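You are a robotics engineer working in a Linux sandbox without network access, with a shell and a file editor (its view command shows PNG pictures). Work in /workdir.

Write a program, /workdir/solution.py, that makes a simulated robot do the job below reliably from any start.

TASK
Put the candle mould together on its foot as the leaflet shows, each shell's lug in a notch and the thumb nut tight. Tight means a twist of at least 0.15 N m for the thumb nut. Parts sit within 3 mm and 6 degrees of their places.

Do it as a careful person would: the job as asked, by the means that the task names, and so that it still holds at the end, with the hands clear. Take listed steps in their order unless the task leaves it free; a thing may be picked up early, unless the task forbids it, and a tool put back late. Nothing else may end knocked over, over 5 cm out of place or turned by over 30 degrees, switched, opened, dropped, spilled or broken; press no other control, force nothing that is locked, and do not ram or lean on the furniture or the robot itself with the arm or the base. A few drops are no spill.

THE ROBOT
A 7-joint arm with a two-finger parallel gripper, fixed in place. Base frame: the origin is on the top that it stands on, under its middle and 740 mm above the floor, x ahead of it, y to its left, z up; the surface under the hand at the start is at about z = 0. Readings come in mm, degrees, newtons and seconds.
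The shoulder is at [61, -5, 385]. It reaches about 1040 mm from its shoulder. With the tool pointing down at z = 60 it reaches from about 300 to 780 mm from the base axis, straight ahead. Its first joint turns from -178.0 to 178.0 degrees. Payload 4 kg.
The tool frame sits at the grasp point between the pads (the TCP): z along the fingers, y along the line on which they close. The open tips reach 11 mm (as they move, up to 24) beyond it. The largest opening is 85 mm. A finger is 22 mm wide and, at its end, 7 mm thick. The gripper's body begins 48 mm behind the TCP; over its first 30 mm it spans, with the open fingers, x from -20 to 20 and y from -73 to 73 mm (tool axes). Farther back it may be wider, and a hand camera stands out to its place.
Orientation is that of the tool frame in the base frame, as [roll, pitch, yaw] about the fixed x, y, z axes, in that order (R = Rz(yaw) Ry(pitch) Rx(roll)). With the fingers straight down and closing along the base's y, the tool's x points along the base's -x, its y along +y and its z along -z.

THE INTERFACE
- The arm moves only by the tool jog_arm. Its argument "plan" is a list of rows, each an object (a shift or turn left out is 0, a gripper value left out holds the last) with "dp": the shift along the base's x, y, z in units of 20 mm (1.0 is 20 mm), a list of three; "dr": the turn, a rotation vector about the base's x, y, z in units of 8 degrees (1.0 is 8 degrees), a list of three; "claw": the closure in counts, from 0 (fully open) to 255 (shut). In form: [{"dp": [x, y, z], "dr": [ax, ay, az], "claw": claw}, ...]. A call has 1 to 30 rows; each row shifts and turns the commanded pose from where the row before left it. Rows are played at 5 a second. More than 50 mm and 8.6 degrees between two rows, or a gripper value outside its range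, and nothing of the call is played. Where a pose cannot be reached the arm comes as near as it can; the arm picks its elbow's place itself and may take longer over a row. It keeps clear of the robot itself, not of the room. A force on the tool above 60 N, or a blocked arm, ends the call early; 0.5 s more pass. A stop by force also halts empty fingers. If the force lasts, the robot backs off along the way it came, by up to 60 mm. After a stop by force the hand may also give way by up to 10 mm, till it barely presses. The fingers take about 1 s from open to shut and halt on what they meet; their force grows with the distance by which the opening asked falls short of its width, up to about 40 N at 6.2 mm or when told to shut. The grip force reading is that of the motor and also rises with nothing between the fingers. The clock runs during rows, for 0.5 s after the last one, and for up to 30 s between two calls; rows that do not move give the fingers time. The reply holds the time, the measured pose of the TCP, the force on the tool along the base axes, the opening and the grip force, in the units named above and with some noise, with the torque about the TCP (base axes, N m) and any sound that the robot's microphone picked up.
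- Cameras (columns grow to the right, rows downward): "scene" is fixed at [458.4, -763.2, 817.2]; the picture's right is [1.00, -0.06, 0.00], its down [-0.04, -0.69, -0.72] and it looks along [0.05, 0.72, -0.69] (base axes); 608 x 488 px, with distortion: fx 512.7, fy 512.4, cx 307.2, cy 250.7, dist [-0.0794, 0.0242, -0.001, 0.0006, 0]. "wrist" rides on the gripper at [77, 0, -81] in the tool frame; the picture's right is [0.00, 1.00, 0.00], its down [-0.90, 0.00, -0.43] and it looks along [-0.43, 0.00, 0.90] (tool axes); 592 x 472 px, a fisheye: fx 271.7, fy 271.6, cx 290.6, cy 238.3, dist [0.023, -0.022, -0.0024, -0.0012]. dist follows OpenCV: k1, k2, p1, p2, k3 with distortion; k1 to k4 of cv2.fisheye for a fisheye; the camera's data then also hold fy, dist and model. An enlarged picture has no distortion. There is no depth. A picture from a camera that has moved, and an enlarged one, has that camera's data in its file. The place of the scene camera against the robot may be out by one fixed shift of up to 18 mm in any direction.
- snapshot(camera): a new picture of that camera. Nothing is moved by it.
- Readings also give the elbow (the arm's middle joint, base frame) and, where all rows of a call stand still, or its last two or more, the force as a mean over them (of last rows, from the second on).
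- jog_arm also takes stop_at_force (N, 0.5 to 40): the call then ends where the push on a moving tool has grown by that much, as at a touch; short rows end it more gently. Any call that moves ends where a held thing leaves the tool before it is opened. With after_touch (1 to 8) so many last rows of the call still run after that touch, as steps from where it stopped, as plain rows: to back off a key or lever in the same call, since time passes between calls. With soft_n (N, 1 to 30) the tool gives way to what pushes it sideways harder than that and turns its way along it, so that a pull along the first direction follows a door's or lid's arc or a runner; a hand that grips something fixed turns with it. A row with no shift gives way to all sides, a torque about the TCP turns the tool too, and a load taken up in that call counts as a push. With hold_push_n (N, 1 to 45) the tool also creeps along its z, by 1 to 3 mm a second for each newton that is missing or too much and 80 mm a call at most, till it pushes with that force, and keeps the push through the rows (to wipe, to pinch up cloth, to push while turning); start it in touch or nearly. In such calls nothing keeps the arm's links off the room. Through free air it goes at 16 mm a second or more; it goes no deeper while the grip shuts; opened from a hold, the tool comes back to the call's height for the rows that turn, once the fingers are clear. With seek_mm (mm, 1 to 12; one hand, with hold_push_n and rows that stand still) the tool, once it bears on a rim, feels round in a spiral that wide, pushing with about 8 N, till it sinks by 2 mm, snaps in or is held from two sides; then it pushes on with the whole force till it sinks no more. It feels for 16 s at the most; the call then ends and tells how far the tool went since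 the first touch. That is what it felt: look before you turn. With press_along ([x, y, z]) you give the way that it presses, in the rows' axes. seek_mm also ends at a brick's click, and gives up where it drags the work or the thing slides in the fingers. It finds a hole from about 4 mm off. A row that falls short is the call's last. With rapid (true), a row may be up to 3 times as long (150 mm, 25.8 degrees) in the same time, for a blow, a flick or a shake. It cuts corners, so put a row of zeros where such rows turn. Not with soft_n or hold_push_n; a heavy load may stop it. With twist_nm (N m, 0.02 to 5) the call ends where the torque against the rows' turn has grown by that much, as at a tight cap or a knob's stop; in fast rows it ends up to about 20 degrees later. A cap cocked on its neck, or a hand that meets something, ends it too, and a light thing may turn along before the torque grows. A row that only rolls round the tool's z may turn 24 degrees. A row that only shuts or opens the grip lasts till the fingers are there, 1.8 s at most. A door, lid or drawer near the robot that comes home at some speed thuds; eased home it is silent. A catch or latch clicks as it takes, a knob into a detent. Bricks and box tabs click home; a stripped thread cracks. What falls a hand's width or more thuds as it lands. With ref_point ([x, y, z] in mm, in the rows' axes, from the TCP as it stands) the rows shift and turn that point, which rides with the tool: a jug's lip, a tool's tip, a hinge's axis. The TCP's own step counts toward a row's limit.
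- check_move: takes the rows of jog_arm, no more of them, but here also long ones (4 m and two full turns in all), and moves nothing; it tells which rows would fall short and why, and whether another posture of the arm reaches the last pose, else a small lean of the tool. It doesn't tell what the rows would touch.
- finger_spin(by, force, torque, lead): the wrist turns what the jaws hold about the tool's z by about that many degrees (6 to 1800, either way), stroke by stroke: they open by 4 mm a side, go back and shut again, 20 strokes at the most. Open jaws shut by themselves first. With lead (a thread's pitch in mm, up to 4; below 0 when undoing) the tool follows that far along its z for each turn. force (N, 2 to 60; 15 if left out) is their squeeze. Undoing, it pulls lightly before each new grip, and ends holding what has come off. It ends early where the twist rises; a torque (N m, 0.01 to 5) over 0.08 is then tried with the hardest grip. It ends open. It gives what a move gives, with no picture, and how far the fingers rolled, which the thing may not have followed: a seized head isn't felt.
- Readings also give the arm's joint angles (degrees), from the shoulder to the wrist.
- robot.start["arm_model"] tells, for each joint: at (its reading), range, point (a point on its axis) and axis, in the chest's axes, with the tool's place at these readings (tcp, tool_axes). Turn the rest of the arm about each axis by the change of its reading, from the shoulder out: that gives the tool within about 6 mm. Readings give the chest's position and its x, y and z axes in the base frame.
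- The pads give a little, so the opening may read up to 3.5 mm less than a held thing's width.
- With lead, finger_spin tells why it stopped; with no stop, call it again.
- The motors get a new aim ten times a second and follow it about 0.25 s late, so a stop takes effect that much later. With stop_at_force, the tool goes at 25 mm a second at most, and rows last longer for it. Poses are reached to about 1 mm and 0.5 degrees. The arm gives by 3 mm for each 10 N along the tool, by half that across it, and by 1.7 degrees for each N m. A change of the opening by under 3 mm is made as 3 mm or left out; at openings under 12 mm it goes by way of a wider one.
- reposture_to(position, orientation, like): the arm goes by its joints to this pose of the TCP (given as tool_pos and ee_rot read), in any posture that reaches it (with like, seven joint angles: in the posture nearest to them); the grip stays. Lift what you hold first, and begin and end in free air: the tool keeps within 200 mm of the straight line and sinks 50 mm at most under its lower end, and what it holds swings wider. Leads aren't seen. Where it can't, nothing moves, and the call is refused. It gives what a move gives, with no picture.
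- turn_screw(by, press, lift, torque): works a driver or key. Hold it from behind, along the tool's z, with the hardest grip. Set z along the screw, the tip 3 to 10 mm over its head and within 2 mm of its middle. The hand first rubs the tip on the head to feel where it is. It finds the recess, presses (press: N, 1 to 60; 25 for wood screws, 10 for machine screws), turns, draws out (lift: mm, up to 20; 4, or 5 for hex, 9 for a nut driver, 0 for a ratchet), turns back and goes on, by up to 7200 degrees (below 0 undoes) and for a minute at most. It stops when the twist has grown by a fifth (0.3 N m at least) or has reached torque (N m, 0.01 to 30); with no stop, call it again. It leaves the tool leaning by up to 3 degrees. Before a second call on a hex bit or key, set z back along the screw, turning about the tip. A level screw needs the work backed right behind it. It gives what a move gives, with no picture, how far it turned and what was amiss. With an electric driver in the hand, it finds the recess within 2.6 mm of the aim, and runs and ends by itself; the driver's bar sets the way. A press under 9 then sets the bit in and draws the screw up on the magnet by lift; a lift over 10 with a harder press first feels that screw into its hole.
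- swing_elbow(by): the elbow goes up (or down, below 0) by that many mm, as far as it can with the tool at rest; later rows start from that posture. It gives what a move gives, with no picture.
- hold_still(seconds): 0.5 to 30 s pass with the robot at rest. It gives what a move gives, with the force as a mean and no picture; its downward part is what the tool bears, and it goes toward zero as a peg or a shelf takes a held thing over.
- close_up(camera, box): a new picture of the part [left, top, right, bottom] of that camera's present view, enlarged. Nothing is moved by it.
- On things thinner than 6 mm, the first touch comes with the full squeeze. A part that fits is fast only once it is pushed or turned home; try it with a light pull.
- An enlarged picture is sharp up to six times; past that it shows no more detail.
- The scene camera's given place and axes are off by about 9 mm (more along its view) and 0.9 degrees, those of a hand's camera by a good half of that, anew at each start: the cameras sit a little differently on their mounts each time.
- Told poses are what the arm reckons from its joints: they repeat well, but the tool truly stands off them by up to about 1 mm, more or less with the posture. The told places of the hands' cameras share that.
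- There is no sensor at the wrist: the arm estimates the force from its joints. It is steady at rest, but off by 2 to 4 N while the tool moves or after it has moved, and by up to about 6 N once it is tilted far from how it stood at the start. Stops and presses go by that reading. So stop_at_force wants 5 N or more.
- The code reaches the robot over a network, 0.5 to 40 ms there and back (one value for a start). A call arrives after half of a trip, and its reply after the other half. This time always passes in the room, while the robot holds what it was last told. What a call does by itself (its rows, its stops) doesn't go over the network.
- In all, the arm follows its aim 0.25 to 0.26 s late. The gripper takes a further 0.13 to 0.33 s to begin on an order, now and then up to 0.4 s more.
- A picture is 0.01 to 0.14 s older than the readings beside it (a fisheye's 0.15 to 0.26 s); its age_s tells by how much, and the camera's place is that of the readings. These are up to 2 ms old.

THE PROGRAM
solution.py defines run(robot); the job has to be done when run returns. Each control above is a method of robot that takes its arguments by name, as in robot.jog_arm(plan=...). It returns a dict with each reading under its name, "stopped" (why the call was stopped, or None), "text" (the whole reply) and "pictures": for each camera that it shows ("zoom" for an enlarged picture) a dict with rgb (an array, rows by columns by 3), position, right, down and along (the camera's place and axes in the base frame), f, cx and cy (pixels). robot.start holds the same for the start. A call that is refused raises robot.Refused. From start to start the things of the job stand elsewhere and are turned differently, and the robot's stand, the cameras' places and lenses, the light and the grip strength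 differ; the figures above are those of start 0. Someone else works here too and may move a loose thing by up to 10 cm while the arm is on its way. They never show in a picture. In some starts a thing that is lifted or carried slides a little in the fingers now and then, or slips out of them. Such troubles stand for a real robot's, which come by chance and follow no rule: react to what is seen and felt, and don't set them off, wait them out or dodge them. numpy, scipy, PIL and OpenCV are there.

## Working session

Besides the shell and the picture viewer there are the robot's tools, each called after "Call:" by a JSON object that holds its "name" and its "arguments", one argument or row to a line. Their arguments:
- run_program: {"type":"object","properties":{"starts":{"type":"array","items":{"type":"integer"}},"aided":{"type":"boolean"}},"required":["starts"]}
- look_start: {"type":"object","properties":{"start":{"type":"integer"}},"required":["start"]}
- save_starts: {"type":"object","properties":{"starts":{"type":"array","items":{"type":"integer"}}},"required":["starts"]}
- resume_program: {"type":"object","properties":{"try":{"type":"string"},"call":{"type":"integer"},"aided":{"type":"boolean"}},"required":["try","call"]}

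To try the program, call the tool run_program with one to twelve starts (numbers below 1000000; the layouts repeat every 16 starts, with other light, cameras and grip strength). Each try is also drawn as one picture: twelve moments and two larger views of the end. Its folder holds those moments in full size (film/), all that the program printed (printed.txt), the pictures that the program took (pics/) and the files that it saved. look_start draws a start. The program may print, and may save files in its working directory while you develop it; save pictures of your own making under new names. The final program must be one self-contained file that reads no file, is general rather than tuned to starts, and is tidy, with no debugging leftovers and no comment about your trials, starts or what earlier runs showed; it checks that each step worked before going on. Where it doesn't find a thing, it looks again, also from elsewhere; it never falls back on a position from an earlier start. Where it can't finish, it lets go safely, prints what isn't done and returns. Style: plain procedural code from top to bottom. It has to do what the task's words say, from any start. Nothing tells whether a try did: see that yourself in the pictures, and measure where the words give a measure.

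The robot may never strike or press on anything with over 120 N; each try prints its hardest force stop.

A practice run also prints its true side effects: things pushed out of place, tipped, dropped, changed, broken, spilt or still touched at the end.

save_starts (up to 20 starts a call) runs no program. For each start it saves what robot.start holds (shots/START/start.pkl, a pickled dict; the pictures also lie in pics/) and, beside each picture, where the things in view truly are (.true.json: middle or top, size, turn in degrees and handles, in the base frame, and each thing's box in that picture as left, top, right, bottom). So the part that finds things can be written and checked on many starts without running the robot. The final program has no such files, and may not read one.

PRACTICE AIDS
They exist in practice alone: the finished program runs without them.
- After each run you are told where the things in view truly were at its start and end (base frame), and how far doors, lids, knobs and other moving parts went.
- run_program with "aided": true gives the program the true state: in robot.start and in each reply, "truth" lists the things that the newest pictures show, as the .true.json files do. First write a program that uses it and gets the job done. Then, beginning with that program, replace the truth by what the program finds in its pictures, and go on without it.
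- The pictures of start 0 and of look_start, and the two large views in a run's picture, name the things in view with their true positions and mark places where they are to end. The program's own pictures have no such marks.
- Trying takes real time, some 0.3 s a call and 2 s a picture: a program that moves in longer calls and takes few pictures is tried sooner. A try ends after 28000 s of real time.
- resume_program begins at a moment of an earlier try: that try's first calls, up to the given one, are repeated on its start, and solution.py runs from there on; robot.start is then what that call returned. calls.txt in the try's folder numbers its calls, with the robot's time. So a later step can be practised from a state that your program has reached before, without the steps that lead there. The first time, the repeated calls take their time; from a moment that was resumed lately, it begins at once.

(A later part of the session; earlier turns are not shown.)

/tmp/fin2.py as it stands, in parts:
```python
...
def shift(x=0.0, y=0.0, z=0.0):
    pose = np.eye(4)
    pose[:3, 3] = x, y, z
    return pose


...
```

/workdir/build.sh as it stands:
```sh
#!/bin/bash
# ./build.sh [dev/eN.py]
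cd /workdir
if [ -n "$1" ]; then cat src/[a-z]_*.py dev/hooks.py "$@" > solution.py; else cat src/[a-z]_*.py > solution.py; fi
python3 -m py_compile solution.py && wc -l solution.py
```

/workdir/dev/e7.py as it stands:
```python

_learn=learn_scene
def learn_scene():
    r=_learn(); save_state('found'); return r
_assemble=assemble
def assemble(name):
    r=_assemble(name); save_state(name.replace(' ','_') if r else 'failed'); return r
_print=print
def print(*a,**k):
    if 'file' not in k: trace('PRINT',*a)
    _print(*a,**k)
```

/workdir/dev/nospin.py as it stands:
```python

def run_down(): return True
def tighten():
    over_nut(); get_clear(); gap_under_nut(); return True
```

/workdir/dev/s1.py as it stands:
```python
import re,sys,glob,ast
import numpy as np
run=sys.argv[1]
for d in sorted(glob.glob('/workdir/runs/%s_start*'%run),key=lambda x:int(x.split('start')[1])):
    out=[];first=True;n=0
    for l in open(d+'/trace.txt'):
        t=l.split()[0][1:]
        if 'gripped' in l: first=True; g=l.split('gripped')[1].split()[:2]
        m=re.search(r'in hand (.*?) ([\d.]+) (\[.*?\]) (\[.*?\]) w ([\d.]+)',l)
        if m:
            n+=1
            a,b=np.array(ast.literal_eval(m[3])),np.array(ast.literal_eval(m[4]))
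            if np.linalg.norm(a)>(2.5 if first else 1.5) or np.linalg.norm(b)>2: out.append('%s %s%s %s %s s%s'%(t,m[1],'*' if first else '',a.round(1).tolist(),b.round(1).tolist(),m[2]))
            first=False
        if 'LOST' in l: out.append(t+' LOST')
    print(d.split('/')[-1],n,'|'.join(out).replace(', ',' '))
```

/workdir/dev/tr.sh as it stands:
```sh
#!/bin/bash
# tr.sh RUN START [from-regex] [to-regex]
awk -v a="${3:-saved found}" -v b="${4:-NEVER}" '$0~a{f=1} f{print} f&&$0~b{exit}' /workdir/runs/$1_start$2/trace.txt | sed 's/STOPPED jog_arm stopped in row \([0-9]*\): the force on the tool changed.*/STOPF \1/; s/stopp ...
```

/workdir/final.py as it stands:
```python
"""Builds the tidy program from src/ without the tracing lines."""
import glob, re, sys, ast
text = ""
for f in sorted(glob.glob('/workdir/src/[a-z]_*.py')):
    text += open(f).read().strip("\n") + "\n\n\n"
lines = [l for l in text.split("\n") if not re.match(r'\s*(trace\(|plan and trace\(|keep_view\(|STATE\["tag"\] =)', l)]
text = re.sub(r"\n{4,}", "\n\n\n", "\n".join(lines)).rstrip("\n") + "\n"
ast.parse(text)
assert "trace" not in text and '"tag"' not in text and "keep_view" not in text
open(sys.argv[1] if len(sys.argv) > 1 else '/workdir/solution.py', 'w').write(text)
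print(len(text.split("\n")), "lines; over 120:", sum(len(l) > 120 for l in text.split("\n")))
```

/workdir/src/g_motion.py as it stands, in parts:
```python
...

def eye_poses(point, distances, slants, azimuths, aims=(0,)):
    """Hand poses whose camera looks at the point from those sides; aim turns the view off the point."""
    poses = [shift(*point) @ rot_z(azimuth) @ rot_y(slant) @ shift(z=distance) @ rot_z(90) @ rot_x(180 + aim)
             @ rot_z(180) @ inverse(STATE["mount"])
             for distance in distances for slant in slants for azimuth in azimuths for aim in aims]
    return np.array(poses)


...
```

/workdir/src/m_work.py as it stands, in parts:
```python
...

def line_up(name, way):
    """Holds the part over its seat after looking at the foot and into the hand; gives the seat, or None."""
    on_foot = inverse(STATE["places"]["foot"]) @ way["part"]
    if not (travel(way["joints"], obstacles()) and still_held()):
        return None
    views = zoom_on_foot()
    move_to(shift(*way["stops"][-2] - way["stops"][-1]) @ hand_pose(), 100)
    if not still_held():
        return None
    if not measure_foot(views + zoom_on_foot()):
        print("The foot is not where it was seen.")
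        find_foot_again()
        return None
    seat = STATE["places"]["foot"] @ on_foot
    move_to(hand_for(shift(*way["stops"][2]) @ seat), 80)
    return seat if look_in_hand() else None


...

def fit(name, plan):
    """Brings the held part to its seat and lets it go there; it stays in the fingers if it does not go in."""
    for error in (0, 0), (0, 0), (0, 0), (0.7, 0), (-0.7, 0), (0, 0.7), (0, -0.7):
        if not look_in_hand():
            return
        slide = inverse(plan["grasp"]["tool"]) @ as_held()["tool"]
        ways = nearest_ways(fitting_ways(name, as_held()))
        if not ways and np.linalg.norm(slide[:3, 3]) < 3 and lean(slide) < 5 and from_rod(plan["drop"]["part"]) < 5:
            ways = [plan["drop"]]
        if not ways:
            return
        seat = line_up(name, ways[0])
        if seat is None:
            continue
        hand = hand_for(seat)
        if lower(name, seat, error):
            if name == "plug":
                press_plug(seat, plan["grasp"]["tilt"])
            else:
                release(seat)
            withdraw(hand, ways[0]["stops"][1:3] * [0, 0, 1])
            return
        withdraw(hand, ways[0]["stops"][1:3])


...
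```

```bash
cd /workdir && python3 - <<'EOF'
import re
def sub(f, a, b):
    s = open('src/'+f).read()
    assert s.count(a) == 1, (f, a, s.count(a))
    open('src/'+f, 'w').write(s.replace(a, b))
for f in ('f_space.py','g_motion.py'):
    s=open('src/'+f).read()
    out=[]
    for l in s.split('\n'):
        if '"""' not in l: l=re.sub(r'\bobstacles\b(?!\()','around',l)
        out.append(l)
    open('src/'+f,'w').write('\n'.join(out))
sub('g_motion.py','''def eye_poses(point, distances, slants''','''def eye_poses(point, ranges, slants''')
sub('g_motion.py','''shift(z=distance) @''','''shift(z=span) @''')
sub('g_motion.py','''for distance in distances for slant''','''for span in ranges for slant''')
sub('m_work.py','def line_up(name, way):','def line_up(way):')
sub('m_work.py','line_up(name, ways[0])','line_up(ways[0])')
sub('m_work.py','def fit(name, plan):','def put_in(name, plan):')
sub('m_work.py','                fit(name, plan)','                put_in(name, plan)')
EOF
python3 final.py /tmp/fin2.py; python3 dev/lint.py /tmp/fin2.py; diff <(grep -n "" bak/src_311600/f_space.py) <(grep -n "" src/f_space.py) | grep '^>' | head -20; grep -n "fit(\|line_up" dev/e7.py dev/e14.py dev/nospin.py
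```

```text
2250 lines; over 120: 0
unused globals []
> 45:        radii = [0.0, 0.6, 0.6, 0.6, 0.6] * 2 + [1.5] * 2 + [7.0] * 4
> 46:        store[width] = [(carry(place, box_points(half, 7.5 if k < 11 else 10)), radii[k])
> 47:                        for k, (place, half) in enumerate(hand_boxes(width))]
> 82:def clearance(poses, groups, around, enough=15.0):
> 90:    for obstacle in around:
> 112:def arm_clearance(joints, around):
> 118:    least = np.min([gap_to(obstacle, links).min(1) for obstacle in around], 0) - 62
```

```bash
cd /workdir && ./build.sh dev/e7.py dev/nospin.py
```

```text
2335 solution.py
```

Call:
{"name": "run_program", "arguments": {
  "starts": [160,161,162,163,164,166,167,168,171,172,173,175]
}}

```text
start 160: the program ran to its end; ended at 851 s after 536 calls; force stops 0; side effects: none; picture: runs/025_start160/film.png
truly, at the start (base frame, mm): mould foot middle [378.0, 9.0, 81.0], turned 61.0 degrees; seal plug middle [368.0, 202.0, 14.0], turned -144.0 degrees; mould shell middle [230.0, 328.0, 55.0], turned 169.0 degrees; mould shell middle [169.0, 101.0, 60.0], turned -162.0 degrees; wide blue band middle [759.0, -311.0, 7.0], turned -65.0 degrees; narrow yellow band middle [626.0, -166.0, 12.0], turned -45.0 degrees; pouring collar middle [626.0, -308.0, 16.0], turned -45.0 degrees; wick bar middle [555.0, -237.0, 10.0], turned -45.0 degrees; thumb nut middle [324.0, 247.0, 8.0], turned 138.0 degrees; candle mould leaflet middle [638.0, 136.0, 133.0], turned -46.0 degrees; shell tray middle [225.0, 156.0, 7.0], turned -44.0 degrees
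truly, at the end (base frame, mm): mould foot middle [378.0, 9.0, 81.0], turned 61.0 degrees; mould shell middle [385.0, 22.0, 72.0], turned 60.0 degrees; mould shell middle [371.0, -4.0, 72.0], turned -120.0 degrees; wide blue band middle [379.0, 10.0, 63.0], turned -111.0 degrees; narrow yellow band middle [379.0, 10.0, 99.0], turned -13.0 degrees; pouring collar middle [378.0, 10.0, 131.0], turned 31.0 degrees; wick bar middle [378.0, 10.0, 146.0], turned 61.0 degrees; thumb nut middle [378.0, 9.0, 162.0], turned 50.0 degrees; mould parts tray middle [626.0, -237.0, 5.0], turned -45.0 degrees; candle mould leaflet middle [638.0, 136.0, 133.0], turned -46.0 degrees
The mould is together and its nut is tight.

start 161: the program ran to its end; ended at 128 s after 76 calls; force stops 0; side effects: none; picture: runs/025_start161/film.png
truly, at the start (base frame, mm): mould foot middle [350.0, -71.0, 81.0], turned 124.0 degrees; seal plug middle [478.0, 171.0, 19.0], turned -79.0 degrees; mould shell middle [407.0, 105.0, 60.0], turned 28.0 degrees; mould shell middle [703.0, 175.0, 55.0], turned 35.0 degrees; wide blue band middle [152.0, -308.0, 12.0], turned -135.0 degrees; narrow yellow band middle [223.0, -237.0, 12.0], turned -135.0 degrees; pouring collar middle [81.0, -237.0, 16.0], turned -135.0 degrees; wick bar middle [69.0, -363.0, 5.0], turned -161.0 degrees; thumb nut middle [623.0, 61.0, 8.0], turned 178.0 degrees; candle mould leaflet middle [551.0, -224.0, 133.0], turned -134.0 degrees
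truly, at the end (base frame, mm): mould foot middle [350.0, -71.0, 81.0], turned 124.0 degrees; seal plug middle [478.0, 171.0, 19.0], turned -79.0 degrees; mould shell middle [407.0, 105.0, 60.0], turned 28.0 degrees; mould shell middle [703.0, 175.0, 55.0], turned 35.0 degrees; wide blue band middle [152.0, -308.0, 12.0], turned -135.0 degrees; narrow yellow band middle [223.0, -237.0, 12.0], turned -135.0 degrees; pouring collar middle [81.0, -237.0, 16.0], turned -135.0 degrees; wick bar middle [69.0, -363.0, 5.0], turned -161.0 degrees; thumb nut middle [623.0, 61.0, 8.0], turned 178.0 degrees
solution.py:1448: RuntimeWarning: invalid value encountered in divide
  STATE["balance"] = TABLE_TINT / np.median(pixels / pixels.mean(1, keepdims=True), 0)
Not done: the mould's foot was not found, so nothing is fitted.

start 162: the program ran to its end; ended at 765 s after 497 calls; force stops 0; side effects: none; picture: runs/025_start162/film.png
truly, at the start (base frame, mm): mould foot middle [327.0, 29.0, 81.0], turned 133.0 degrees; seal plug middle [585.0, 232.0, 19.0], turned -95.0 degrees; mould shell middle [457.0, 52.0, 55.0], turned -41.0 degrees; mould shell middle [697.0, 210.0, 55.0], turned 59.0 degrees; wide blue band middle [57.0, -351.0, 7.0], turned -42.0 degrees; narrow yellow band middle [318.0, -216.0, 7.0], turned 101.0 degrees; pouring collar middle [163.0, -322.0, 16.0], turned -91.0 degrees; wick bar middle [-2.0, -292.0, 5.0], turned 24.0 degrees; thumb nut middle [578.0, 317.0, 8.0], turned 120.0 degrees; shell tray middle [548.0, 159.0, 7.0], turned -135.0 degrees; candle mould leaflet middle [615.0, -163.0, 133.0], turned -134.0 degrees; pink daisy t-shirt middle [749.0, 331.0, 32.0], its own corners (two of the hem, then the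 upper outer ends) [[696.0, 271.0, 1.0], [741.0, 328.0, 1.0], [853.0, 296.0, 1.0], [656.0, 346.0, 1.0]], the middle of its top edge [824.0, 374.0, 5.0], 21% lying open
truly, at the end (base frame, mm): mould foot middle [327.0, 29.0, 81.0], turned 133.0 degrees; mould shell middle [337.0, 18.0, 72.0], turned -47.0 degrees; mould shell middle [317.0, 40.0, 72.0], turned 133.0 degrees; wide blue band middle [328.0, 29.0, 63.0], turned 45.0 degrees; narrow yellow band middle [327.0, 29.0, 99.0], turned 99.0 degrees; pouring collar middle [328.0, 29.0, 131.0], turned -77.0 degrees; wick bar middle [328.0, 29.0, 146.0], turned 131.0 degrees; thumb nut middle [327.0, 29.0, 162.0], turned 164.0 degrees; shell tray middle [549.0, 159.0, 7.0], turned -135.0 degrees; candle mould leaflet middle [615.0, -163.0, 133.0], turned -134.0 degrees
The thumb nut is not where it was seen.
The mould is together and its nut is tight.

start 163: the program ran to its end; ended at 872 s after 528 calls; force stops 0; side effects: none; picture: runs/025_start163/film.png
truly, at the start (base frame, mm): mould foot middle [322.0, 211.0, 81.0], turned 153.0 degrees; seal plug middle [230.0, 407.0, 19.0], turned 167.0 degrees; mould shell middle [143.0, 323.0, 55.0], turned -35.0 degrees; mould shell middle [403.0, 469.0, 55.0], turned 128.0 degrees; wide blue band middle [322.0, -159.0, 12.0], turned -92.0 degrees; narrow yellow band middle [326.0, -59.0, 12.0], turned -92.0 degrees; pouring collar middle [226.0, -247.0, 11.0], turned -164.0 degrees; wick bar middle [226.0, -55.0, 10.0], turned -92.0 degrees; thumb nut middle [345.0, 550.0, 9.0], turned -100.0 degrees; candle mould leaflet middle [536.0, 136.0, 133.0], turned -90.0 degrees; shell tray middle [289.0, 433.0, 7.0], turned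 -88.0 degrees
truly, at the end (base frame, mm): mould foot middle [322.0, 211.0, 81.0], turned 153.0 degrees; mould shell middle [336.0, 205.0, 72.0], turned -27.0 degrees; mould shell middle [309.0, 218.0, 72.0], turned 153.0 degrees; wide blue band middle [321.0, 211.0, 63.0], turned -26.0 degrees; narrow yellow band middle [322.0, 212.0, 99.0], turned -74.0 degrees; pouring collar middle [322.0, 211.0, 131.0], turned -85.0 degrees; wick bar middle [322.0, 212.0, 146.0], turned -26.0 degrees; thumb nut middle [322.0, 211.0, 162.0], turned -130.0 degrees; shell tray middle [289.0, 433.0, 7.0], turned -88.0 degrees; candle mould leaflet middle [536.0, 136.0, 133.0], turned -90.0 degrees; pink daisy t-shirt middle [296.0, 713.0, 32.0], its own corners (two of the hem, then the upper outer ends) [[301.0, 634.0, 1.0], [292.0, 706.0, 1.0], [394.0, 762.0, 1.0], [219.0, 658.0, 1.0]], the middle of its top edge [318.0, 797.0, 5.0], 21% lying open
The blue band is not where it was seen.
The mould is together and its nut is tight.

start 164: the program ran to its end; ended at 785 s after 500 calls; force stops 0; side effects: none; picture: runs/025_start164/film.png
truly, at the start (base frame, mm): mould foot middle [413.0, 5.0, 81.0], turned -53.0 degrees; seal plug middle [521.0, 215.0, 19.0], turned 175.0 degrees; mould shell middle [623.0, 225.0, 60.0], turned -39.0 degrees; mould shell middle [580.0, 280.0, 60.0], turned 110.0 degrees; wide blue band middle [162.0, -258.0, 12.0], turned -147.0 degrees; narrow yellow band middle [159.0, -416.0, 7.0], turned 1.0 degrees; pouring collar middle [27.0, -311.0, 11.0], turned 178.0 degrees; wick bar middle [86.0, -357.0, 5.0], turned 44.0 degrees; thumb nut middle [646.0, 75.0, 8.0], turned -148.0 degrees; candle mould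 leaflet middle [474.0, -279.0, 133.0], turned -143.0 degrees
truly, at the end (base frame, mm): mould foot middle [413.0, 5.0, 81.0], turned -53.0 degrees; mould shell middle [422.0, -7.0, 72.0], turned -53.0 degrees; mould shell middle [404.0, 17.0, 72.0], turned 128.0 degrees; wide blue band middle [413.0, 5.0, 63.0], turned -65.0 degrees; narrow yellow band middle [414.0, 5.0, 99.0], turned 84.0 degrees; pouring collar middle [413.0, 5.0, 131.0], turned 155.0 degrees; wick bar middle [414.0, 4.0, 146.0], turned 127.0 degrees; thumb nut middle [413.0, 5.0, 162.0], turned -158.0 degrees; shell tray middle [564.0, 190.0, 7.0], turned -132.0 degrees; candle mould leaflet middle [474.0, -279.0, 133.0], turned -143.0 degrees; pink daisy t-shirt middle [749.0, 331.0, 32.0], its own corners (two of the hem, then the upper outer ends) [[696.0, 271.0, 1.0], [741.0, 328.0, 1.0], [853.0, 296.0, 1.0], [656.0, 346.0, 1.0]], the middle of its top edge [824.0, 374.0, 5.0], 21% lying open
The plug is not where it was seen.
The mould is together and its nut is tight.

start 166: the program ran to its end; ended at 999 s after 586 calls; force stops 0; side effects: none; picture: runs/025_start166/film.png
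truly, at the start (base frame, mm): mould foot middle [328.0, -95.0, 81.0], turned -117.0 degrees; seal plug middle [378.0, 76.0, 14.0], turned 122.0 degrees; mould shell middle [688.0, 139.0, 55.0], turned 23.0 degrees; mould shell middle [583.0, 13.0, 55.0], turned -171.0 degrees; wide blue band middle [8.0, -365.0, 7.0], turned -46.0 degrees; narrow yellow band middle [187.0, -281.0, 12.0], turned -135.0 degrees; pouring collar middle [45.0, -280.0, 16.0], turned -135.0 degrees; wick bar middle [116.0, -210.0, 10.0], turned -135.0 degrees; thumb nut middle [549.0, 262.0, 8.0], turned -177.0 degrees; candle mould leaflet middle [493.0, -265.0, 133.0], turned -132.0 degrees; mould parts tray middle [116.0, -281.0, 5.0], turned -135.0 degrees
truly, at the end (base frame, mm): mould foot middle [328.0, -95.0, 81.0], turned -117.0 degrees; mould shell middle [335.0, -82.0, 72.0], turned 62.0 degrees; mould shell middle [321.0, -108.0, 72.0], turned -118.0 degrees; wide blue band middle [328.0, -95.0, 63.0], turned -13.0 degrees; narrow yellow band middle [329.0, -95.0, 99.0], turned -117.0 degrees; pouring collar middle [329.0, -95.0, 131.0], turned -142.0 degrees; wick bar middle [329.0, -94.0, 146.0], turned 63.0 degrees; thumb nut middle [328.0, -95.0, 162.0], turned 168.0 degrees; candle mould leaflet middle [493.0, -265.0, 133.0], turned -132.0 degrees; mould parts tray middle [116.0, -281.0, 5.0], turned -135.0 degrees
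The second shell has left the fingers.
The second shell has left the fingers.
The second shell has left the fingers.
The thumb nut has left the fingers.
The mould is together and its nut is tight.

start 167: the program ran to its end; ended at 957 s after 423 calls; force stops 0; side effects: none; picture: runs/025_start167/film.png
truly, at the start (base frame, mm): mould foot middle [280.0, 188.0, 81.0], turned 35.0 degrees; seal plug middle [359.0, 411.0, 14.0], turned -17.0 degrees; mould shell middle [254.0, 402.0, 60.0], turned 74.0 degrees; mould shell middle [90.0, 270.0, 55.0], turned 177.0 degrees; wide blue band middle [254.0, -297.0, 7.0], turned -88.0 degrees; narrow yellow band middle [355.0, -58.0, 7.0], turned -77.0 degrees; pouring collar middle [175.0, -210.0, 16.0], turned -90.0 degrees; wick bar middle [175.0, -110.0, 10.0], turned -90.0 degrees; thumb nut middle [161.0, 487.0, 13.0], turned -135.0 degrees; candle mould leaflet middle [495.0, 120.0, 133.0], turned -90.0 degrees
truly, at the end (base frame, mm): mould foot middle [280.0, 188.0, 81.0], turned 35.0 degrees; seal plug middle [280.0, 188.0, 28.0], turned -58.0 degrees; mould shell middle [293.0, 197.0, 72.0], turned 36.0 degrees; mould shell middle [69.0, 269.0, 13.0], turned 60.0 degrees; wide blue band middle [254.0, -297.0, 7.0], turned -88.0 degrees; narrow yellow band middle [355.0, -58.0, 7.0], turned -77.0 degrees; pouring collar middle [175.0, -210.0, 16.0], turned -90.0 degrees; wick bar middle [175.0, -110.0, 10.0], turned -90.0 degrees; thumb nut middle [161.0, 487.0, 13.0], turned -135.0 degrees; shell tray middle [225.0, 400.0, 7.0], turned -90.0 degrees; candle mould leaflet middle [495.0, 120.0, 133.0], turned -90.0 degrees; pink daisy t-shirt middle [246.0, 663.0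, 32.0], its own corners (two of the hem, then the upper outer ends) [[250.0, 584.0, 1.0], [242.0, 656.0, 1.0], [344.0, 712.0, 1.0], [169.0, 608.0, 1.0]], the middle of its top edge [268.0, 747.0, 5.0], 21% lying open
The second shell has left the fingers.
Not done: the second shell is not fitted.
Not done: the blue band is not fitted.
Not done: the yellow band is not fitted.
Not done: the collar is not fitted.
Not done: the wick bar is not fitted.
Not done: the thumb nut is not fitted.
Not done: the thumb nut is not known to be tight.

start 168: the program ran to its end; ended at 922 s after 551 calls; force stops 0; side effects: none; picture: runs/025_start168/film.png
truly, at the start (base frame, mm): mould foot middle [548.0, 199.0, 81.0], turned 97.0 degrees; seal plug middle [684.0, 283.0, 19.0], turned -31.0 degrees; mould shell middle [626.0, 330.0, 60.0], turned 12.0 degrees; mould shell middle [797.0, 224.0, 55.0], turned -57.0 degrees; wide blue band middle [329.0, -131.0, 12.0], turned -135.0 degrees; narrow yellow band middle [400.0, -60.0, 12.0], turned -135.0 degrees; pouring collar middle [259.0, -201.0, 11.0], turned 180.0 degrees; wick bar middle [329.0, 11.0, 10.0], turned -135.0 degrees; thumb nut middle [737.0, 328.0, 13.0], turned -39.0 degrees
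truly, at the end (base frame, mm): mould foot middle [548.0, 199.0, 81.0], turned 97.0 degrees; mould shell middle [550.0, 184.0, 72.0], turned -82.0 degrees; mould shell middle [546.0, 214.0, 72.0], turned 98.0 degrees; wide blue band middle [548.0, 199.0, 63.0], turned 80.0 degrees; narrow yellow band middle [548.0, 198.0, 99.0], turned -98.0 degrees; pouring collar middle [549.0, 199.0, 131.0], turned -53.0 degrees; wick bar middle [548.0, 199.0, 146.0], turned -82.0 degrees; thumb nut middle [548.0, 199.0, 162.0], turned -102.0 degrees; candle mould leaflet middle [683.0, -61.0, 133.0], turned -131.0 degrees; shell tray middle [725.0, 336.0, 7.0], turned -135.0 degrees; mould parts tray middle [329.0, -60.0, 5.0], turned -135.0 degrees
The blue band has left the fingers.
The mould is together and its nut is tight.

start 171: the program ran to its end; ended at 1046 s after 638 calls; force stops 0; side effects: none; picture: runs/025_start171/film.png
truly, at the start (base frame, mm): mould foot middle [312.0, -44.0, 81.0], turned -31.0 degrees; seal plug middle [385.0, 133.0, 14.0], turned -168.0 degrees; mould shell middle [534.0, 318.0, 60.0], turned 7.0 degrees; mould shell middle [714.0, 86.0, 13.0], turned 118.0 degrees; wide blue band middle [117.0, -272.0, 12.0], turned -135.0 degrees; narrow yellow band middle [187.0, -202.0, 12.0], turned -135.0 degrees; pouring collar middle [10.0, -307.0, 11.0], turned -24.0 degrees; wick bar middle [117.0, -131.0, 10.0], turned -135.0 degrees; thumb nut middle [495.0, 184.0, 13.0], turned 152.0 degrees; shell tray middle [538.0, 226.0, 7.0], turned -133.0 degrees; pink daisy t-shirt middle [713.0, 366.0, 32.0], its own corners (two of the hem, then the upper outer ends) [[661.0, 307.0, 1.0], [705.0, 364.0, 1.0],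 [818.0, 331.0, 1.0], [620.0, 381.0, 1.0]], the middle of its top edge [788.0, 409.0, 5.0], 21% lying open
truly, at the end (base frame, mm): mould foot middle [298.0, -115.0, 81.0], turned -31.0 degrees; mould shell middle [311.0, -123.0, 72.0], turned -31.0 degrees; mould shell middle [285.0, -107.0, 72.0], turned 149.0 degrees; wide blue band middle [298.0, -114.0, 63.0], turned -76.0 degrees; narrow yellow band middle [299.0, -115.0, 99.0], turned -109.0 degrees; pouring collar middle [298.0, -115.0, 131.0], turned 37.0 degrees; wick bar middle [298.0, -115.0, 146.0], turned -31.0 degrees; thumb nut middle [298.0, -115.0, 162.0], turned 127.0 degrees; candle mould leaflet middle [499.0, -215.0, 133.0], turned -133.0 degrees; mould parts tray middle [117.0, -202.0, 5.0], turned -135.0 degrees
The second shell has left the fingers.
The mould is together and its nut is tight.

start 172: the program ran to its end; ended at 855 s after 536 calls; force stops 0; side effects: mould collar on the floor; picture: runs/025_start172/film.png
truly, at the start (base frame, mm): mould foot middle [388.0, -42.0, 81.0], turned 48.0 degrees; seal plug middle [621.0, 69.0, 14.0], turned -71.0 degrees; mould shell middle [394.0, 115.0, 55.0], turned 17.0 degrees; mould shell middle [558.0, -14.0, 55.0], turned 79.0 degrees; wide blue band middle [255.0, -322.0, 7.0], turned -100.0 degrees; narrow yellow band middle [223.0, -237.0, 12.0], turned -135.0 degrees; pouring collar middle [19.0, -315.0, 11.0], turned 45.0 degrees; wick bar middle [152.0, -166.0, 10.0], turned -135.0 degrees; thumb nut middle [449.0, 75.0, 8.0], turned -32.0 degrees; candle mould leaflet middle [556.0, -235.0, 133.0], turned -135.0 degrees; mould parts tray middle [152.0, -237.0, 5.0], turned -135.0 degrees
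truly, at the end (base frame, mm): mould foot middle [388.0, -42.0, 81.0], turned 48.0 degrees; mould shell middle [378.0, -53.0, 72.0], turned -132.0 degrees; mould shell middle [398.0, -31.0, 72.0], turned 48.0 degrees; wide blue band middle [388.0, -42.0, 63.0], turned -7.0 degrees; narrow yellow band middle [388.0, -42.0, 99.0], turned -58.0 degrees; pouring collar middle [74.0, 128.0, -729.0], turned -138.0 degrees; wick bar middle [152.0, -166.0, 10.0], turned -135.0 degrees; thumb nut middle [449.0, 75.0, 8.0], turned -32.0 degrees
The second shell has left the fingers.
The blue band is not where it was seen.
The yellow band has left the fingers.
The collar has left the fingers.
Not done: the collar is not fitted.
Not done: the wick bar is not fitted.
Not done: the thumb nut is not fitted.
Not done: the thumb nut is not known to be tight.

start 173: the program ran to its end; ended at 718 s after 461 calls; force stops 0; side effects: none; picture: runs/025_start173/film.png
truly, at the start (base frame, mm): mould foot middle [365.0, -89.0, 81.0], turned 162.0 degrees; seal plug middle [519.0, 192.0, 19.0], turned -146.0 degrees; mould shell middle [497.0, -42.0, 55.0], turned 93.0 degrees; mould shell middle [613.0, 65.0, 55.0], turned 136.0 degrees; wide blue band middle [54.0, -416.0, 7.0], turned 39.0 degrees; narrow yellow band middle [296.0, -257.0, 7.0], turned -38.0 degrees; pouring collar middle [117.0, -343.0, 16.0], turned -63.0 degrees; wick bar middle [117.0, -202.0, 10.0], turned -135.0 degrees; thumb nut middle [428.0, 10.0, 8.0], turned 172.0 degrees; shell tray middle [515.0, 135.0, 7.0], turned -125.0 degrees; candle mould leaflet middle [509.0, -271.0, 133.0], turned -134.0 degrees; pink daisy t-shirt middle [713.0, 295.0, 32.0], its own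 corners (two of the hem, then the upper outer ends) [[661.0, 236.0, 1.0], [705.0, 293.0, 1.0], [818.0, 260.0, 1.0], [620.0, 311.0, 1.0]], the middle of its top edge [788.0, 339.0, 5.0], 21% lying open
truly, at the end (base frame, mm): mould foot middle [365.0, -89.0, 81.0], turned 162.0 degrees; mould shell middle [379.0, -93.0, 72.0], turned -17.0 degrees; mould shell middle [351.0, -85.0, 72.0], turned 163.0 degrees; wide blue band middle [366.0, -89.0, 63.0], turned 81.0 degrees; narrow yellow band middle [364.0, -89.0, 99.0], turned 4.0 degrees; pouring collar middle [364.0, -89.0, 131.0], turned -80.0 degrees; wick bar middle [366.0, -89.0, 146.0], turned -18.0 degrees; thumb nut middle [365.0, -89.0, 162.0], turned 110.0 degrees; shell tray middle [515.0, 135.0, 7.0], turned -125.0 degrees; candle mould leaflet middle [509.0, -271.0, 133.0], turned -134.0 degrees; pink daisy t-shirt middle [713.0, 295.0, 32.0], its own corners (two of the hem, then the upper outer ends) [[661.0, 236.0, 1.0], [705.0, 293.0, 1.0], [818.0, 260.0, 1.0], [620.0, 311.0, 1.0]], the middle of its top edge [788.0, 339.0, 5.0], 21% lying open
The mould is together and its nut is tight.

start 175: the program ran to its end; ended at 801 s after 512 calls; force stops 0; side effects: none; picture: runs/025_start175/film.png
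truly, at the start (base frame, mm): mould foot middle [441.0, -114.0, 81.0], turned 34.0 degrees; seal plug middle [148.0, 174.0, 19.0], turned -21.0 degrees; mould shell middle [363.0, 110.0, 55.0], turned 58.0 degrees; mould shell middle [256.0, 165.0, 60.0], turned -88.0 degrees; wide blue band middle [696.0, -237.0, 12.0], turned -45.0 degrees; narrow yellow band middle [740.0, -164.0, 7.0], turned 139.0 degrees; pouring collar middle [735.0, -339.0, 11.0], turned -13.0 degrees; wick bar middle [555.0, -237.0, 10.0], turned -45.0 degrees; thumb nut middle [260.0, 310.0, 8.0], turned -118.0 degrees; candle mould leaflet middle [564.0, 187.0, 133.0], turned -38.0 degrees; mould parts tray middle [626.0, -237.0, 5.0], turned -45.0 degrees
truly, at the end (base frame, mm): mould foot middle [441.0, -114.0, 81.0], turned 34.0 degrees; mould shell middle [453.0, -106.0, 72.0], turned 33.0 degrees; mould shell middle [428.0, -122.0, 72.0], turned -146.0 degrees; wide blue band middle [441.0, -113.0, 63.0], turned -11.0 degrees; narrow yellow band middle [440.0, -114.0, 99.0], turned 158.0 degrees; pouring collar middle [441.0, -114.0, 131.0], turned 51.0 degrees; wick bar middle [440.0, -114.0, 146.0], turned 34.0 degrees; thumb nut middle [441.0, -114.0, 162.0], turned 126.0 degrees; mould parts tray middle [626.0, -237.0, 5.0], turned -45.0 degrees; candle mould leaflet middle [564.0, 187.0, 133.0], turned -38.0 degrees
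The mould is together and its nut is tight.
```

```bash
cd /workdir && cat runs/025_start161/trace.txt | cut -c1-200 | head -30; ls runs/025_start161/pics | head -5; echo ======; W=200 dev/tr.sh 025 167 "saved first_shell" | head -70
```

```text
[26 c20 cpu9] leaflet []
[54 c38 cpu19] leaflet []
[93 c57 cpu32] leaflet []
[128 c76 cpu49] leaflet []
[128 c76 cpu52] foot []
[128 c76 cpu52] saved found
[128 c76 cpu52] PRINT Not done: the mould's foot was not found, so nothing is fitted.
000_scene.json
000_scene.png
000_wrist.json
000_wrist.png
006_wrist.json
======
[338 c218] saved first_shell
[338 c218] plan second shell None 7.19 -35 45.9 False [43.77 36.86 0.0 121.94 -32.62 51.4 -19.89] [32.94 35.97 0.0 88.51 1.34 90.59 1.94]
[346 c223] part second shell [0.75] 0.76 [-1.58 0.21 -0.31] [103.16 268.31 -0.14] 176.72
[348 c225] part second shell [0.74] 0.76 [0.16 -0.05 0.12] [103.33 268.26 -0.02] 176.84
[352 c227]   feel [0.42 -0.62 -0.15] [-0.9 -0.4 -1.3]
[353 c228] gripped 45.9 30.6 [-0.7 -0.2 -0.7]
[356 c230] STOPPED jog_arm stopped in row 5: the held thing left the tool
[358 c231] PRINT The second shell has left the fingers.
[358 c231] LOST 36.0 0.0 [137.62 266.61 54.91]
[368 c242] second shell spots [[[88.0 264.0] 2.25] [[148.0 -384.0] 0.7699999809265137] [[80.0 -488.0] 0.7699999809265137] [[124.0 60.0] 0.7599999904632568]]
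[375 c248] inspect second shell [88.0 264.0] 0 1 0.09 [79.78 266.83 -0.83] 31.06 loose 0.11 4.9
[375 c248] inspect second shell [88.0 264.0] 0 7 0.1 [98.03 256.84 -0.57] 16.63 loose 0.13 4.63
[375 c248] inspect second shell [88.0 264.0] 95.4 7 0.25 [121.81 260.86 29.16] -3.93 loose 0.63 95.15
[414 c256] second shell spots [[[76.0 264.0] 2.190000057220459] [[352.0 -20.0] 0.8100000023841858] [[576.0 -488.0] 0.7300000190734863] [[456.0 -148.0] 0.699999988079071]]
[419 c262] inspect second shell [76.0 264.0] 0 1 0.15 [99.56 278.61 2.07] -102.37 loose 0.15 3.23
[419 c262] inspect second shell [76.0 264.0] 0 7 0.15 [102.33 278.37 1.47] -102.13 loose 0.15 1.09
[419 c262] inspect second shell [76.0 264.0] 95.4 7 0.25 [121.82 260.44 31.77] -4.26 loose 0.58 95.12
[419 c262] inspect second shell [76.0 264.0] -90 7 0.13 [34.23 212.05 2.05] 57.78 loose 0.13 90.09
[454 c268] second shell spots [[[80.0 260.0] 2.380000114440918] [[156.0 -48.0] 0.7699999809265137] [[332.0 -28.0] 0.7599999904632568] [[252.0 -496.0] 0.7300000190734863]]
[461 c274] inspect second shell [80.0 260.0] 0 1 0.09 [74.44 261.68 0.49] 15.43 loose 0.09 5.15
[461 c274] inspect second shell [80.0 260.0] 0 7 0.09 [74.64 265.09 1.11] 170.61 loose 0.12 2.3
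[461 c274] inspect second shell [80.0 260.0] 95.4 7 0.26 [121.72 260.74 29.02] -3.95 loose 0.63 95.23
[501 c282] second shell spots [[[76.0 264.0] 2.200000047683716] [[352.0 -20.0] 0.8199999928474426] [[576.0 -488.0] 0.7300000190734863] [[416.0 -492.0] 0.7099999785423279]]
[507 c288] inspect second shell [76.0 264.0] 0 1 0.12 [99.26 258.85 0.3] 107.14 loose 0.14 3.38
[507 c288] inspect second shell [76.0 264.0] 0 7 0.14 [102.46 278.55 1.89] -102.75 loose 0.16 2.38
[507 c288] inspect second shell [76.0 264.0] 95.4 7 0.25 [121.9 260.63 32.01] -4.3 loose 0.62 95.42
[542 c294] second shell spots [[[80.0 260.0] 2.4100000858306885] [[156.0 -48.0] 0.7699999809265137] [[332.0 -28.0] 0.75] [[160.0 -112.0] 0.7300000190734863]]
[548 c300] inspect second shell [80.0 260.0] 0 1 0.09 [78.7 286.76 1.09] -101.23 loose 0.11 1.16
[548 c300] inspect second shell [80.0 260.0] 0 7 0.09 [74.61 264.89 0.76] 148.14 loose 0.1 0.64
[548 c300] inspect second shell [80.0 260.0] 95.4 7 0.22 [121.84 261.88 29.9] -3.66 loose 0.64 95.14
[585 c307] second shell spots [[[76.0 264.0] 2.190000057220459] [[352.0 -20.0] 0.8100000023841858] [[576.0 -488.0] 0.7300000190734863] [[420.0 -492.0] 0.7099999785423279]]
[590 c313] inspect second shell [76.0 264.0] 0 1 0.11 [106.3 268.38 -0.68] -134.53 loose 0.12 4.02
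[590 c313] inspect second shell [76.0 264.0] 0 7 0.14 [102.31 278.67 1.36] -102.29 loose 0.16 2.48
[590 c313] inspect second shell [76.0 264.0] 95.4 7 0.25 [18.37 269.12 31.06] 174.78 loose 0.38 88.96
[590 c313] inspect second shell [76.0 264.0] -90 7 0.15 [90.42 190.04 -0.75] 30.45 loose 0.15 90.62
[622 c319] inspect second shell [352.0 -20.0] 0 1 0.11 [378.23 -8.52 -2.19] -124.21 loose 0.14 2.08
[622 c319] inspect second shell [352.0 -20.0] 0 7 0.2 [397.5 -3.9 0.64] 179.91 loose 0.2 1.16
[622 c319] inspect second shell [352.0 -20.0] 95.4 7 0.17 [378.61 73.44 30.7] 89.58 loose 0.2 91.03
[622 c319] inspect second shell [352.0 -20.0] -90 7 0.22 [436.59 -62.83 -0.06] -158.25 loose 0.24 86.86
[659 c327] inspect second shell [576.0 -488.0] 0 1 0.08 [587.59 -514.88 -0.81] 133.37 loose 0.08 1.85
[659 c327] inspect second shell [576.0 -488.0] 0 7 0.14 [633.5 -480.37 0.26] -179.99 loose 0.18 2.04
[659 c327] inspect second shell [576.0 -488.0] 95.4 7 0.16 [604.24 -528.67 33.19] -89.7 loose 0.17 91.35
[659 c327] inspect second shell [576.0 -488.0] -90 7 0.12 [516.9 -508.02 2.38] -21.28 loose 0.13 95.5
[688 c333] inspect second shell [420.0 -492.0] 0 1 0.05 [455.26 -495.47 -0.25] -171.64 loose 0.07 2.54
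[688 c333] inspect second shell [420.0 -492.0] 0 7 0.06 [430.95 -544.42 1.19] 138.88 loose 0.07 4.45
[688 c333] inspect second shell [420.0 -492.0] 95.4 7 0.11 [402.33 -498.76 34.21] 178.39 loose 0.09 103.62
[688 c333] inspect second shell [420.0 -492.0] -90 7 0.05 [423.57 -565.44 0.61] 110.18 loose 0.12 98.42
[734 c352] second shell spots [[[80.0 284.0] 1.899999976158142] [[128.0 104.0] 1.3200000524520874] [[144.0 -32.0] 1.159999966621399] [[-104.0 -104.0] 1.0199999809265137]]
[744 c356] STOPPED reposture_to the arm was blocked (arm near the robot's body)
[748 c359] inspect second shell [80.0 284.0] 0 1 0.1 [74.81 258.61 2.25] 61.04 loose 0.12 1.12
[748 c359] inspect second shell [80.0 284.0] 0 7 0.15 [104.74 286.94 0.27] -77.64 loose 0.19 3.18
[748 c359] inspect second shell [80.0 284.0] 95.4 7 0.41 [121.66 259.93 31.86] -5.39 loose 0.65 95.1
[783 c365] second shell spots [[[80.0 264.0] 2.180000066757202] [[352.0 -20.0] 0.8100000023841858] [[576.0 -488.0] 0.7200000286102295] [[440.0 -492.0] 0.699999988079071]]
[789 c371] inspect second shell [80.0 264.0] 0 1 0.14 [104.93 273.94 2.41] -116.13 loose 0.15 3.71
[789 c371] inspect second shell [80.0 264.0] 0 7 0.14 [103.69 278.33 1.37] -102.88 loose 0.14 2.23
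[789 c371] inspect second shell [80.0 264.0] 95.4 7 0.25 [121.77 261.01 31.31] -3.86 loose 0.59 95.43
[823 c377] second shell spots [[[80.0 260.0] 2.4100000858306885] [[156.0 -48.0] 0.7599999904632568] [[332.0 -28.0] 0.75] [[164.0 -112.0] 0.7200000286102295]]
[830 c383] inspect second shell [80.0 260.0] 0 1 0.1 [76.13 261.49 0.06] 15.03 loose 0.09 4.58
[830 c383] inspect second shell [80.0 260.0] 0 7 0.09 [58.0 266.74 2.33] 167.55 loose 0.1 3.29
[830 c383] inspect second shell [80.0 260.0] 95.4 7 0.26 [121.99 260.54 28.53] -3.93 loose 0.63 95.12
[867 c391] second shell spots [[[76.0 264.0] 2.2100000381469727] [[352.0 -20.0] 0.8100000023841858] [[576.0 -488.0] 0.7200000286102295] [[456.0 -152.0] 0.7099999785423279]]
[873 c397] inspect second shell [76.0 264.0] 0 1 0.13 [99.59 258.54 0.93] 106.95 loose 0.14 3.21
[873 c397] inspect second shell [76.0 264.0] 0 7 0.15 [102.5 278.89 0.62] -102.17 loose 0.15 1.52
[873 c397] inspect second shell [76.0 264.0] 95.4 7 0.3 [121.77 260.83 30.06] -4.28 loose 0.61 95.46
[907 c403] second shell spots [[[80.0 260.0] 2.4000000953674316] [[156.0 -48.0] 0.7599999904632568] [[332.0 -28.0] 0.7400000095367432] [[252.0 -496.0] 0.7300000190734863]]
[914 c409] inspect second shell [80.0 260.0] 0 1 0.09 [75.48 261.79 0.36] 72.99 loose 0.1 2.29
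[914 c409] inspect second shell [80.0 260.0] 0 7 0.1 [75.1 265.81 1.67] 171.07 loose 0.12 2.25
[914 c409] inspect second shell [80.0 260.0] 95.4 7 0.28 [121.91 260.31 32.78] -4.8 loose 0.63 95.08
[951 c417] second shell spots [[[76.0 264.0] 2.1700000762939453] [[352.0 -20.0] 0.8199999928474426] [[576.0 -488.0] 0.7200000286102295] [[452.0 -144.0] 0.7099999785423279]]
[957 c423] inspect second shell [76.0 264.0] 0 1 0.13 [99.34 258.11 0.13] 105.7 loose 0.13 2.88
```

```bash
cd /workdir && W=200 dev/tr.sh 025 172 "saved yellow" | head -40; echo; python3 dev/s1.py 025
```

```text
[749 c456] saved yellow_band
[749 c456] plan collar None 5.2 -15 59.0 False [-99.61 39.18 0.0 112.53 -2.05 43.23 -3.7] [-19.87 18.26 0.0 110.6 -6.07 65.28 -18.85]
[757 c461] part collar [0.8] 0.8 [0.28 0.28 -0.75] [17.91 -314.29 -0.35] 75.02
[759 c463] part collar [0.78] 0.81 [-0.03 -0.04 -0.04] [17.88 -314.33 -0.39] 75.05
[763 c465]   feel [-0.32 -0.0 0.47] [1.7 1.4 1.9]
[765 c466] gripped 58.1 39.4 [1.4 1.6 4.6]
[768 c469] in hand collar 0.69 [0.55 0.48 0.19] [-0.05 -0.05 0.1] w 58.1 38.9
[771 c470] STOPPED reposture_to the held thing left the tool
[771 c470] TEXT ['heard: thud']
[773 c472] PRINT The collar has left the fingers.
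[773 c472] LOST 48.7 0.0 [117.32 -326.76 180.71]
[775 c473] TEXT ['heard: thud']
[784 c479] collar spots [[[312.0 -132.0] 0.009999999776482582] [[480.0 572.0] 0.009999999776482582] [[-176.0 -76.0] 0.009999999776482582] [[324.0 -400.0] 0.009999999776482582]]
[809 c498] collar spots [[[328.0 -120.0] 0.009999999776482582] [[72.0 -132.0] 0.009999999776482582] [[-32.0 -204.0] 0.009999999776482582] [[-180.0 -60.0] 0.009999999776482582]]
[833 c517] collar spots [[[324.0 -116.0] 0.009999999776482582] [[68.0 -140.0] 0.009999999776482582] [[-180.0 -40.0] 0.009999999776482582] [[328.0 -388.0] 0.009999999776482582]]
[855 c536] collar spots [[[324.0 -120.0] 0.009999999776482582] [[68.0 -136.0] 0.009999999776482582] [[-176.0 -48.0] 0.009999999776482582] [[-16.0 -204.0] 0.009999999776482582]]
[855 c536] saved failed
[855 c536] PRINT Not done: the collar is not fitted.
[855 c536] PRINT Not done: the wick bar is not fitted.
[855 c536] PRINT Not done: the thumb nut is not fitted.
[855 c536] PRINT Not done: the thumb nut is not known to be tight.

025_start160 23 216 plug* [2.7 0.8 -3.0] [-0.4 5.8 -1.3] s0.47|219 plug [-3.2 0.3 4.5] [0.2 -5.5 1.0] s0.74
025_start161 0 
025_start162 22 
025_start163 22 
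025_start164 24 380 first shell [-2.5 -0.0 0.2] [0.0 -3.2 -0.6] s0.71|409 first shell [-0.9 -0.8 0.3] [1.0 -1.0 -3.5] s0.7|535 blue band [-0.6 0.0 -0.1] [-0.1 -2.7 -0.6] s0.76|710 wick bar [0.1 -0.0 2.8] [-0.2 0.4 -0.1] s0.76
025_start166 22 389 LOST|464 LOST|554 second shell* [7.2 0.5 20.2] [0.2 20.8 -0.2] s0.76|560 LOST|819 collar [0.3 0.4 -1.5] [-0.9 -1.0 3.4] s0.75|909 LOST
025_start167 5 313 first shell [-1.1 -0.3 1.3] [-0.2 -2.8 -1.1] s0.58|358 LOST
025_start168 24 568 LOST
025_start171 24 385 first shell [-1.0 0.1 1.1] [0.0 -2.1 0.3] s0.66|589 LOST|661 second shell* [19.8 -0.5 32.4] [-1.1 40.3 1.5] s0.41|729 second shell [1.8 -0.5 0.6] [0.6 2.0 3.4] s0.79|923 collar [0.0 0.4 -1.1] [-1.3 -0.0 2.9] s0.7|962 wick bar* [-2.4 0.1 2.6] [0.1 -1.4 0.1] s0.89|971 wick bar [1.4 0.6 -1.8] [0.0 1.4 -0.0] s0.83
025_start172 17 390 LOST|619 LOST|773 LOST
025_start173 21 
025_start175 25 
```

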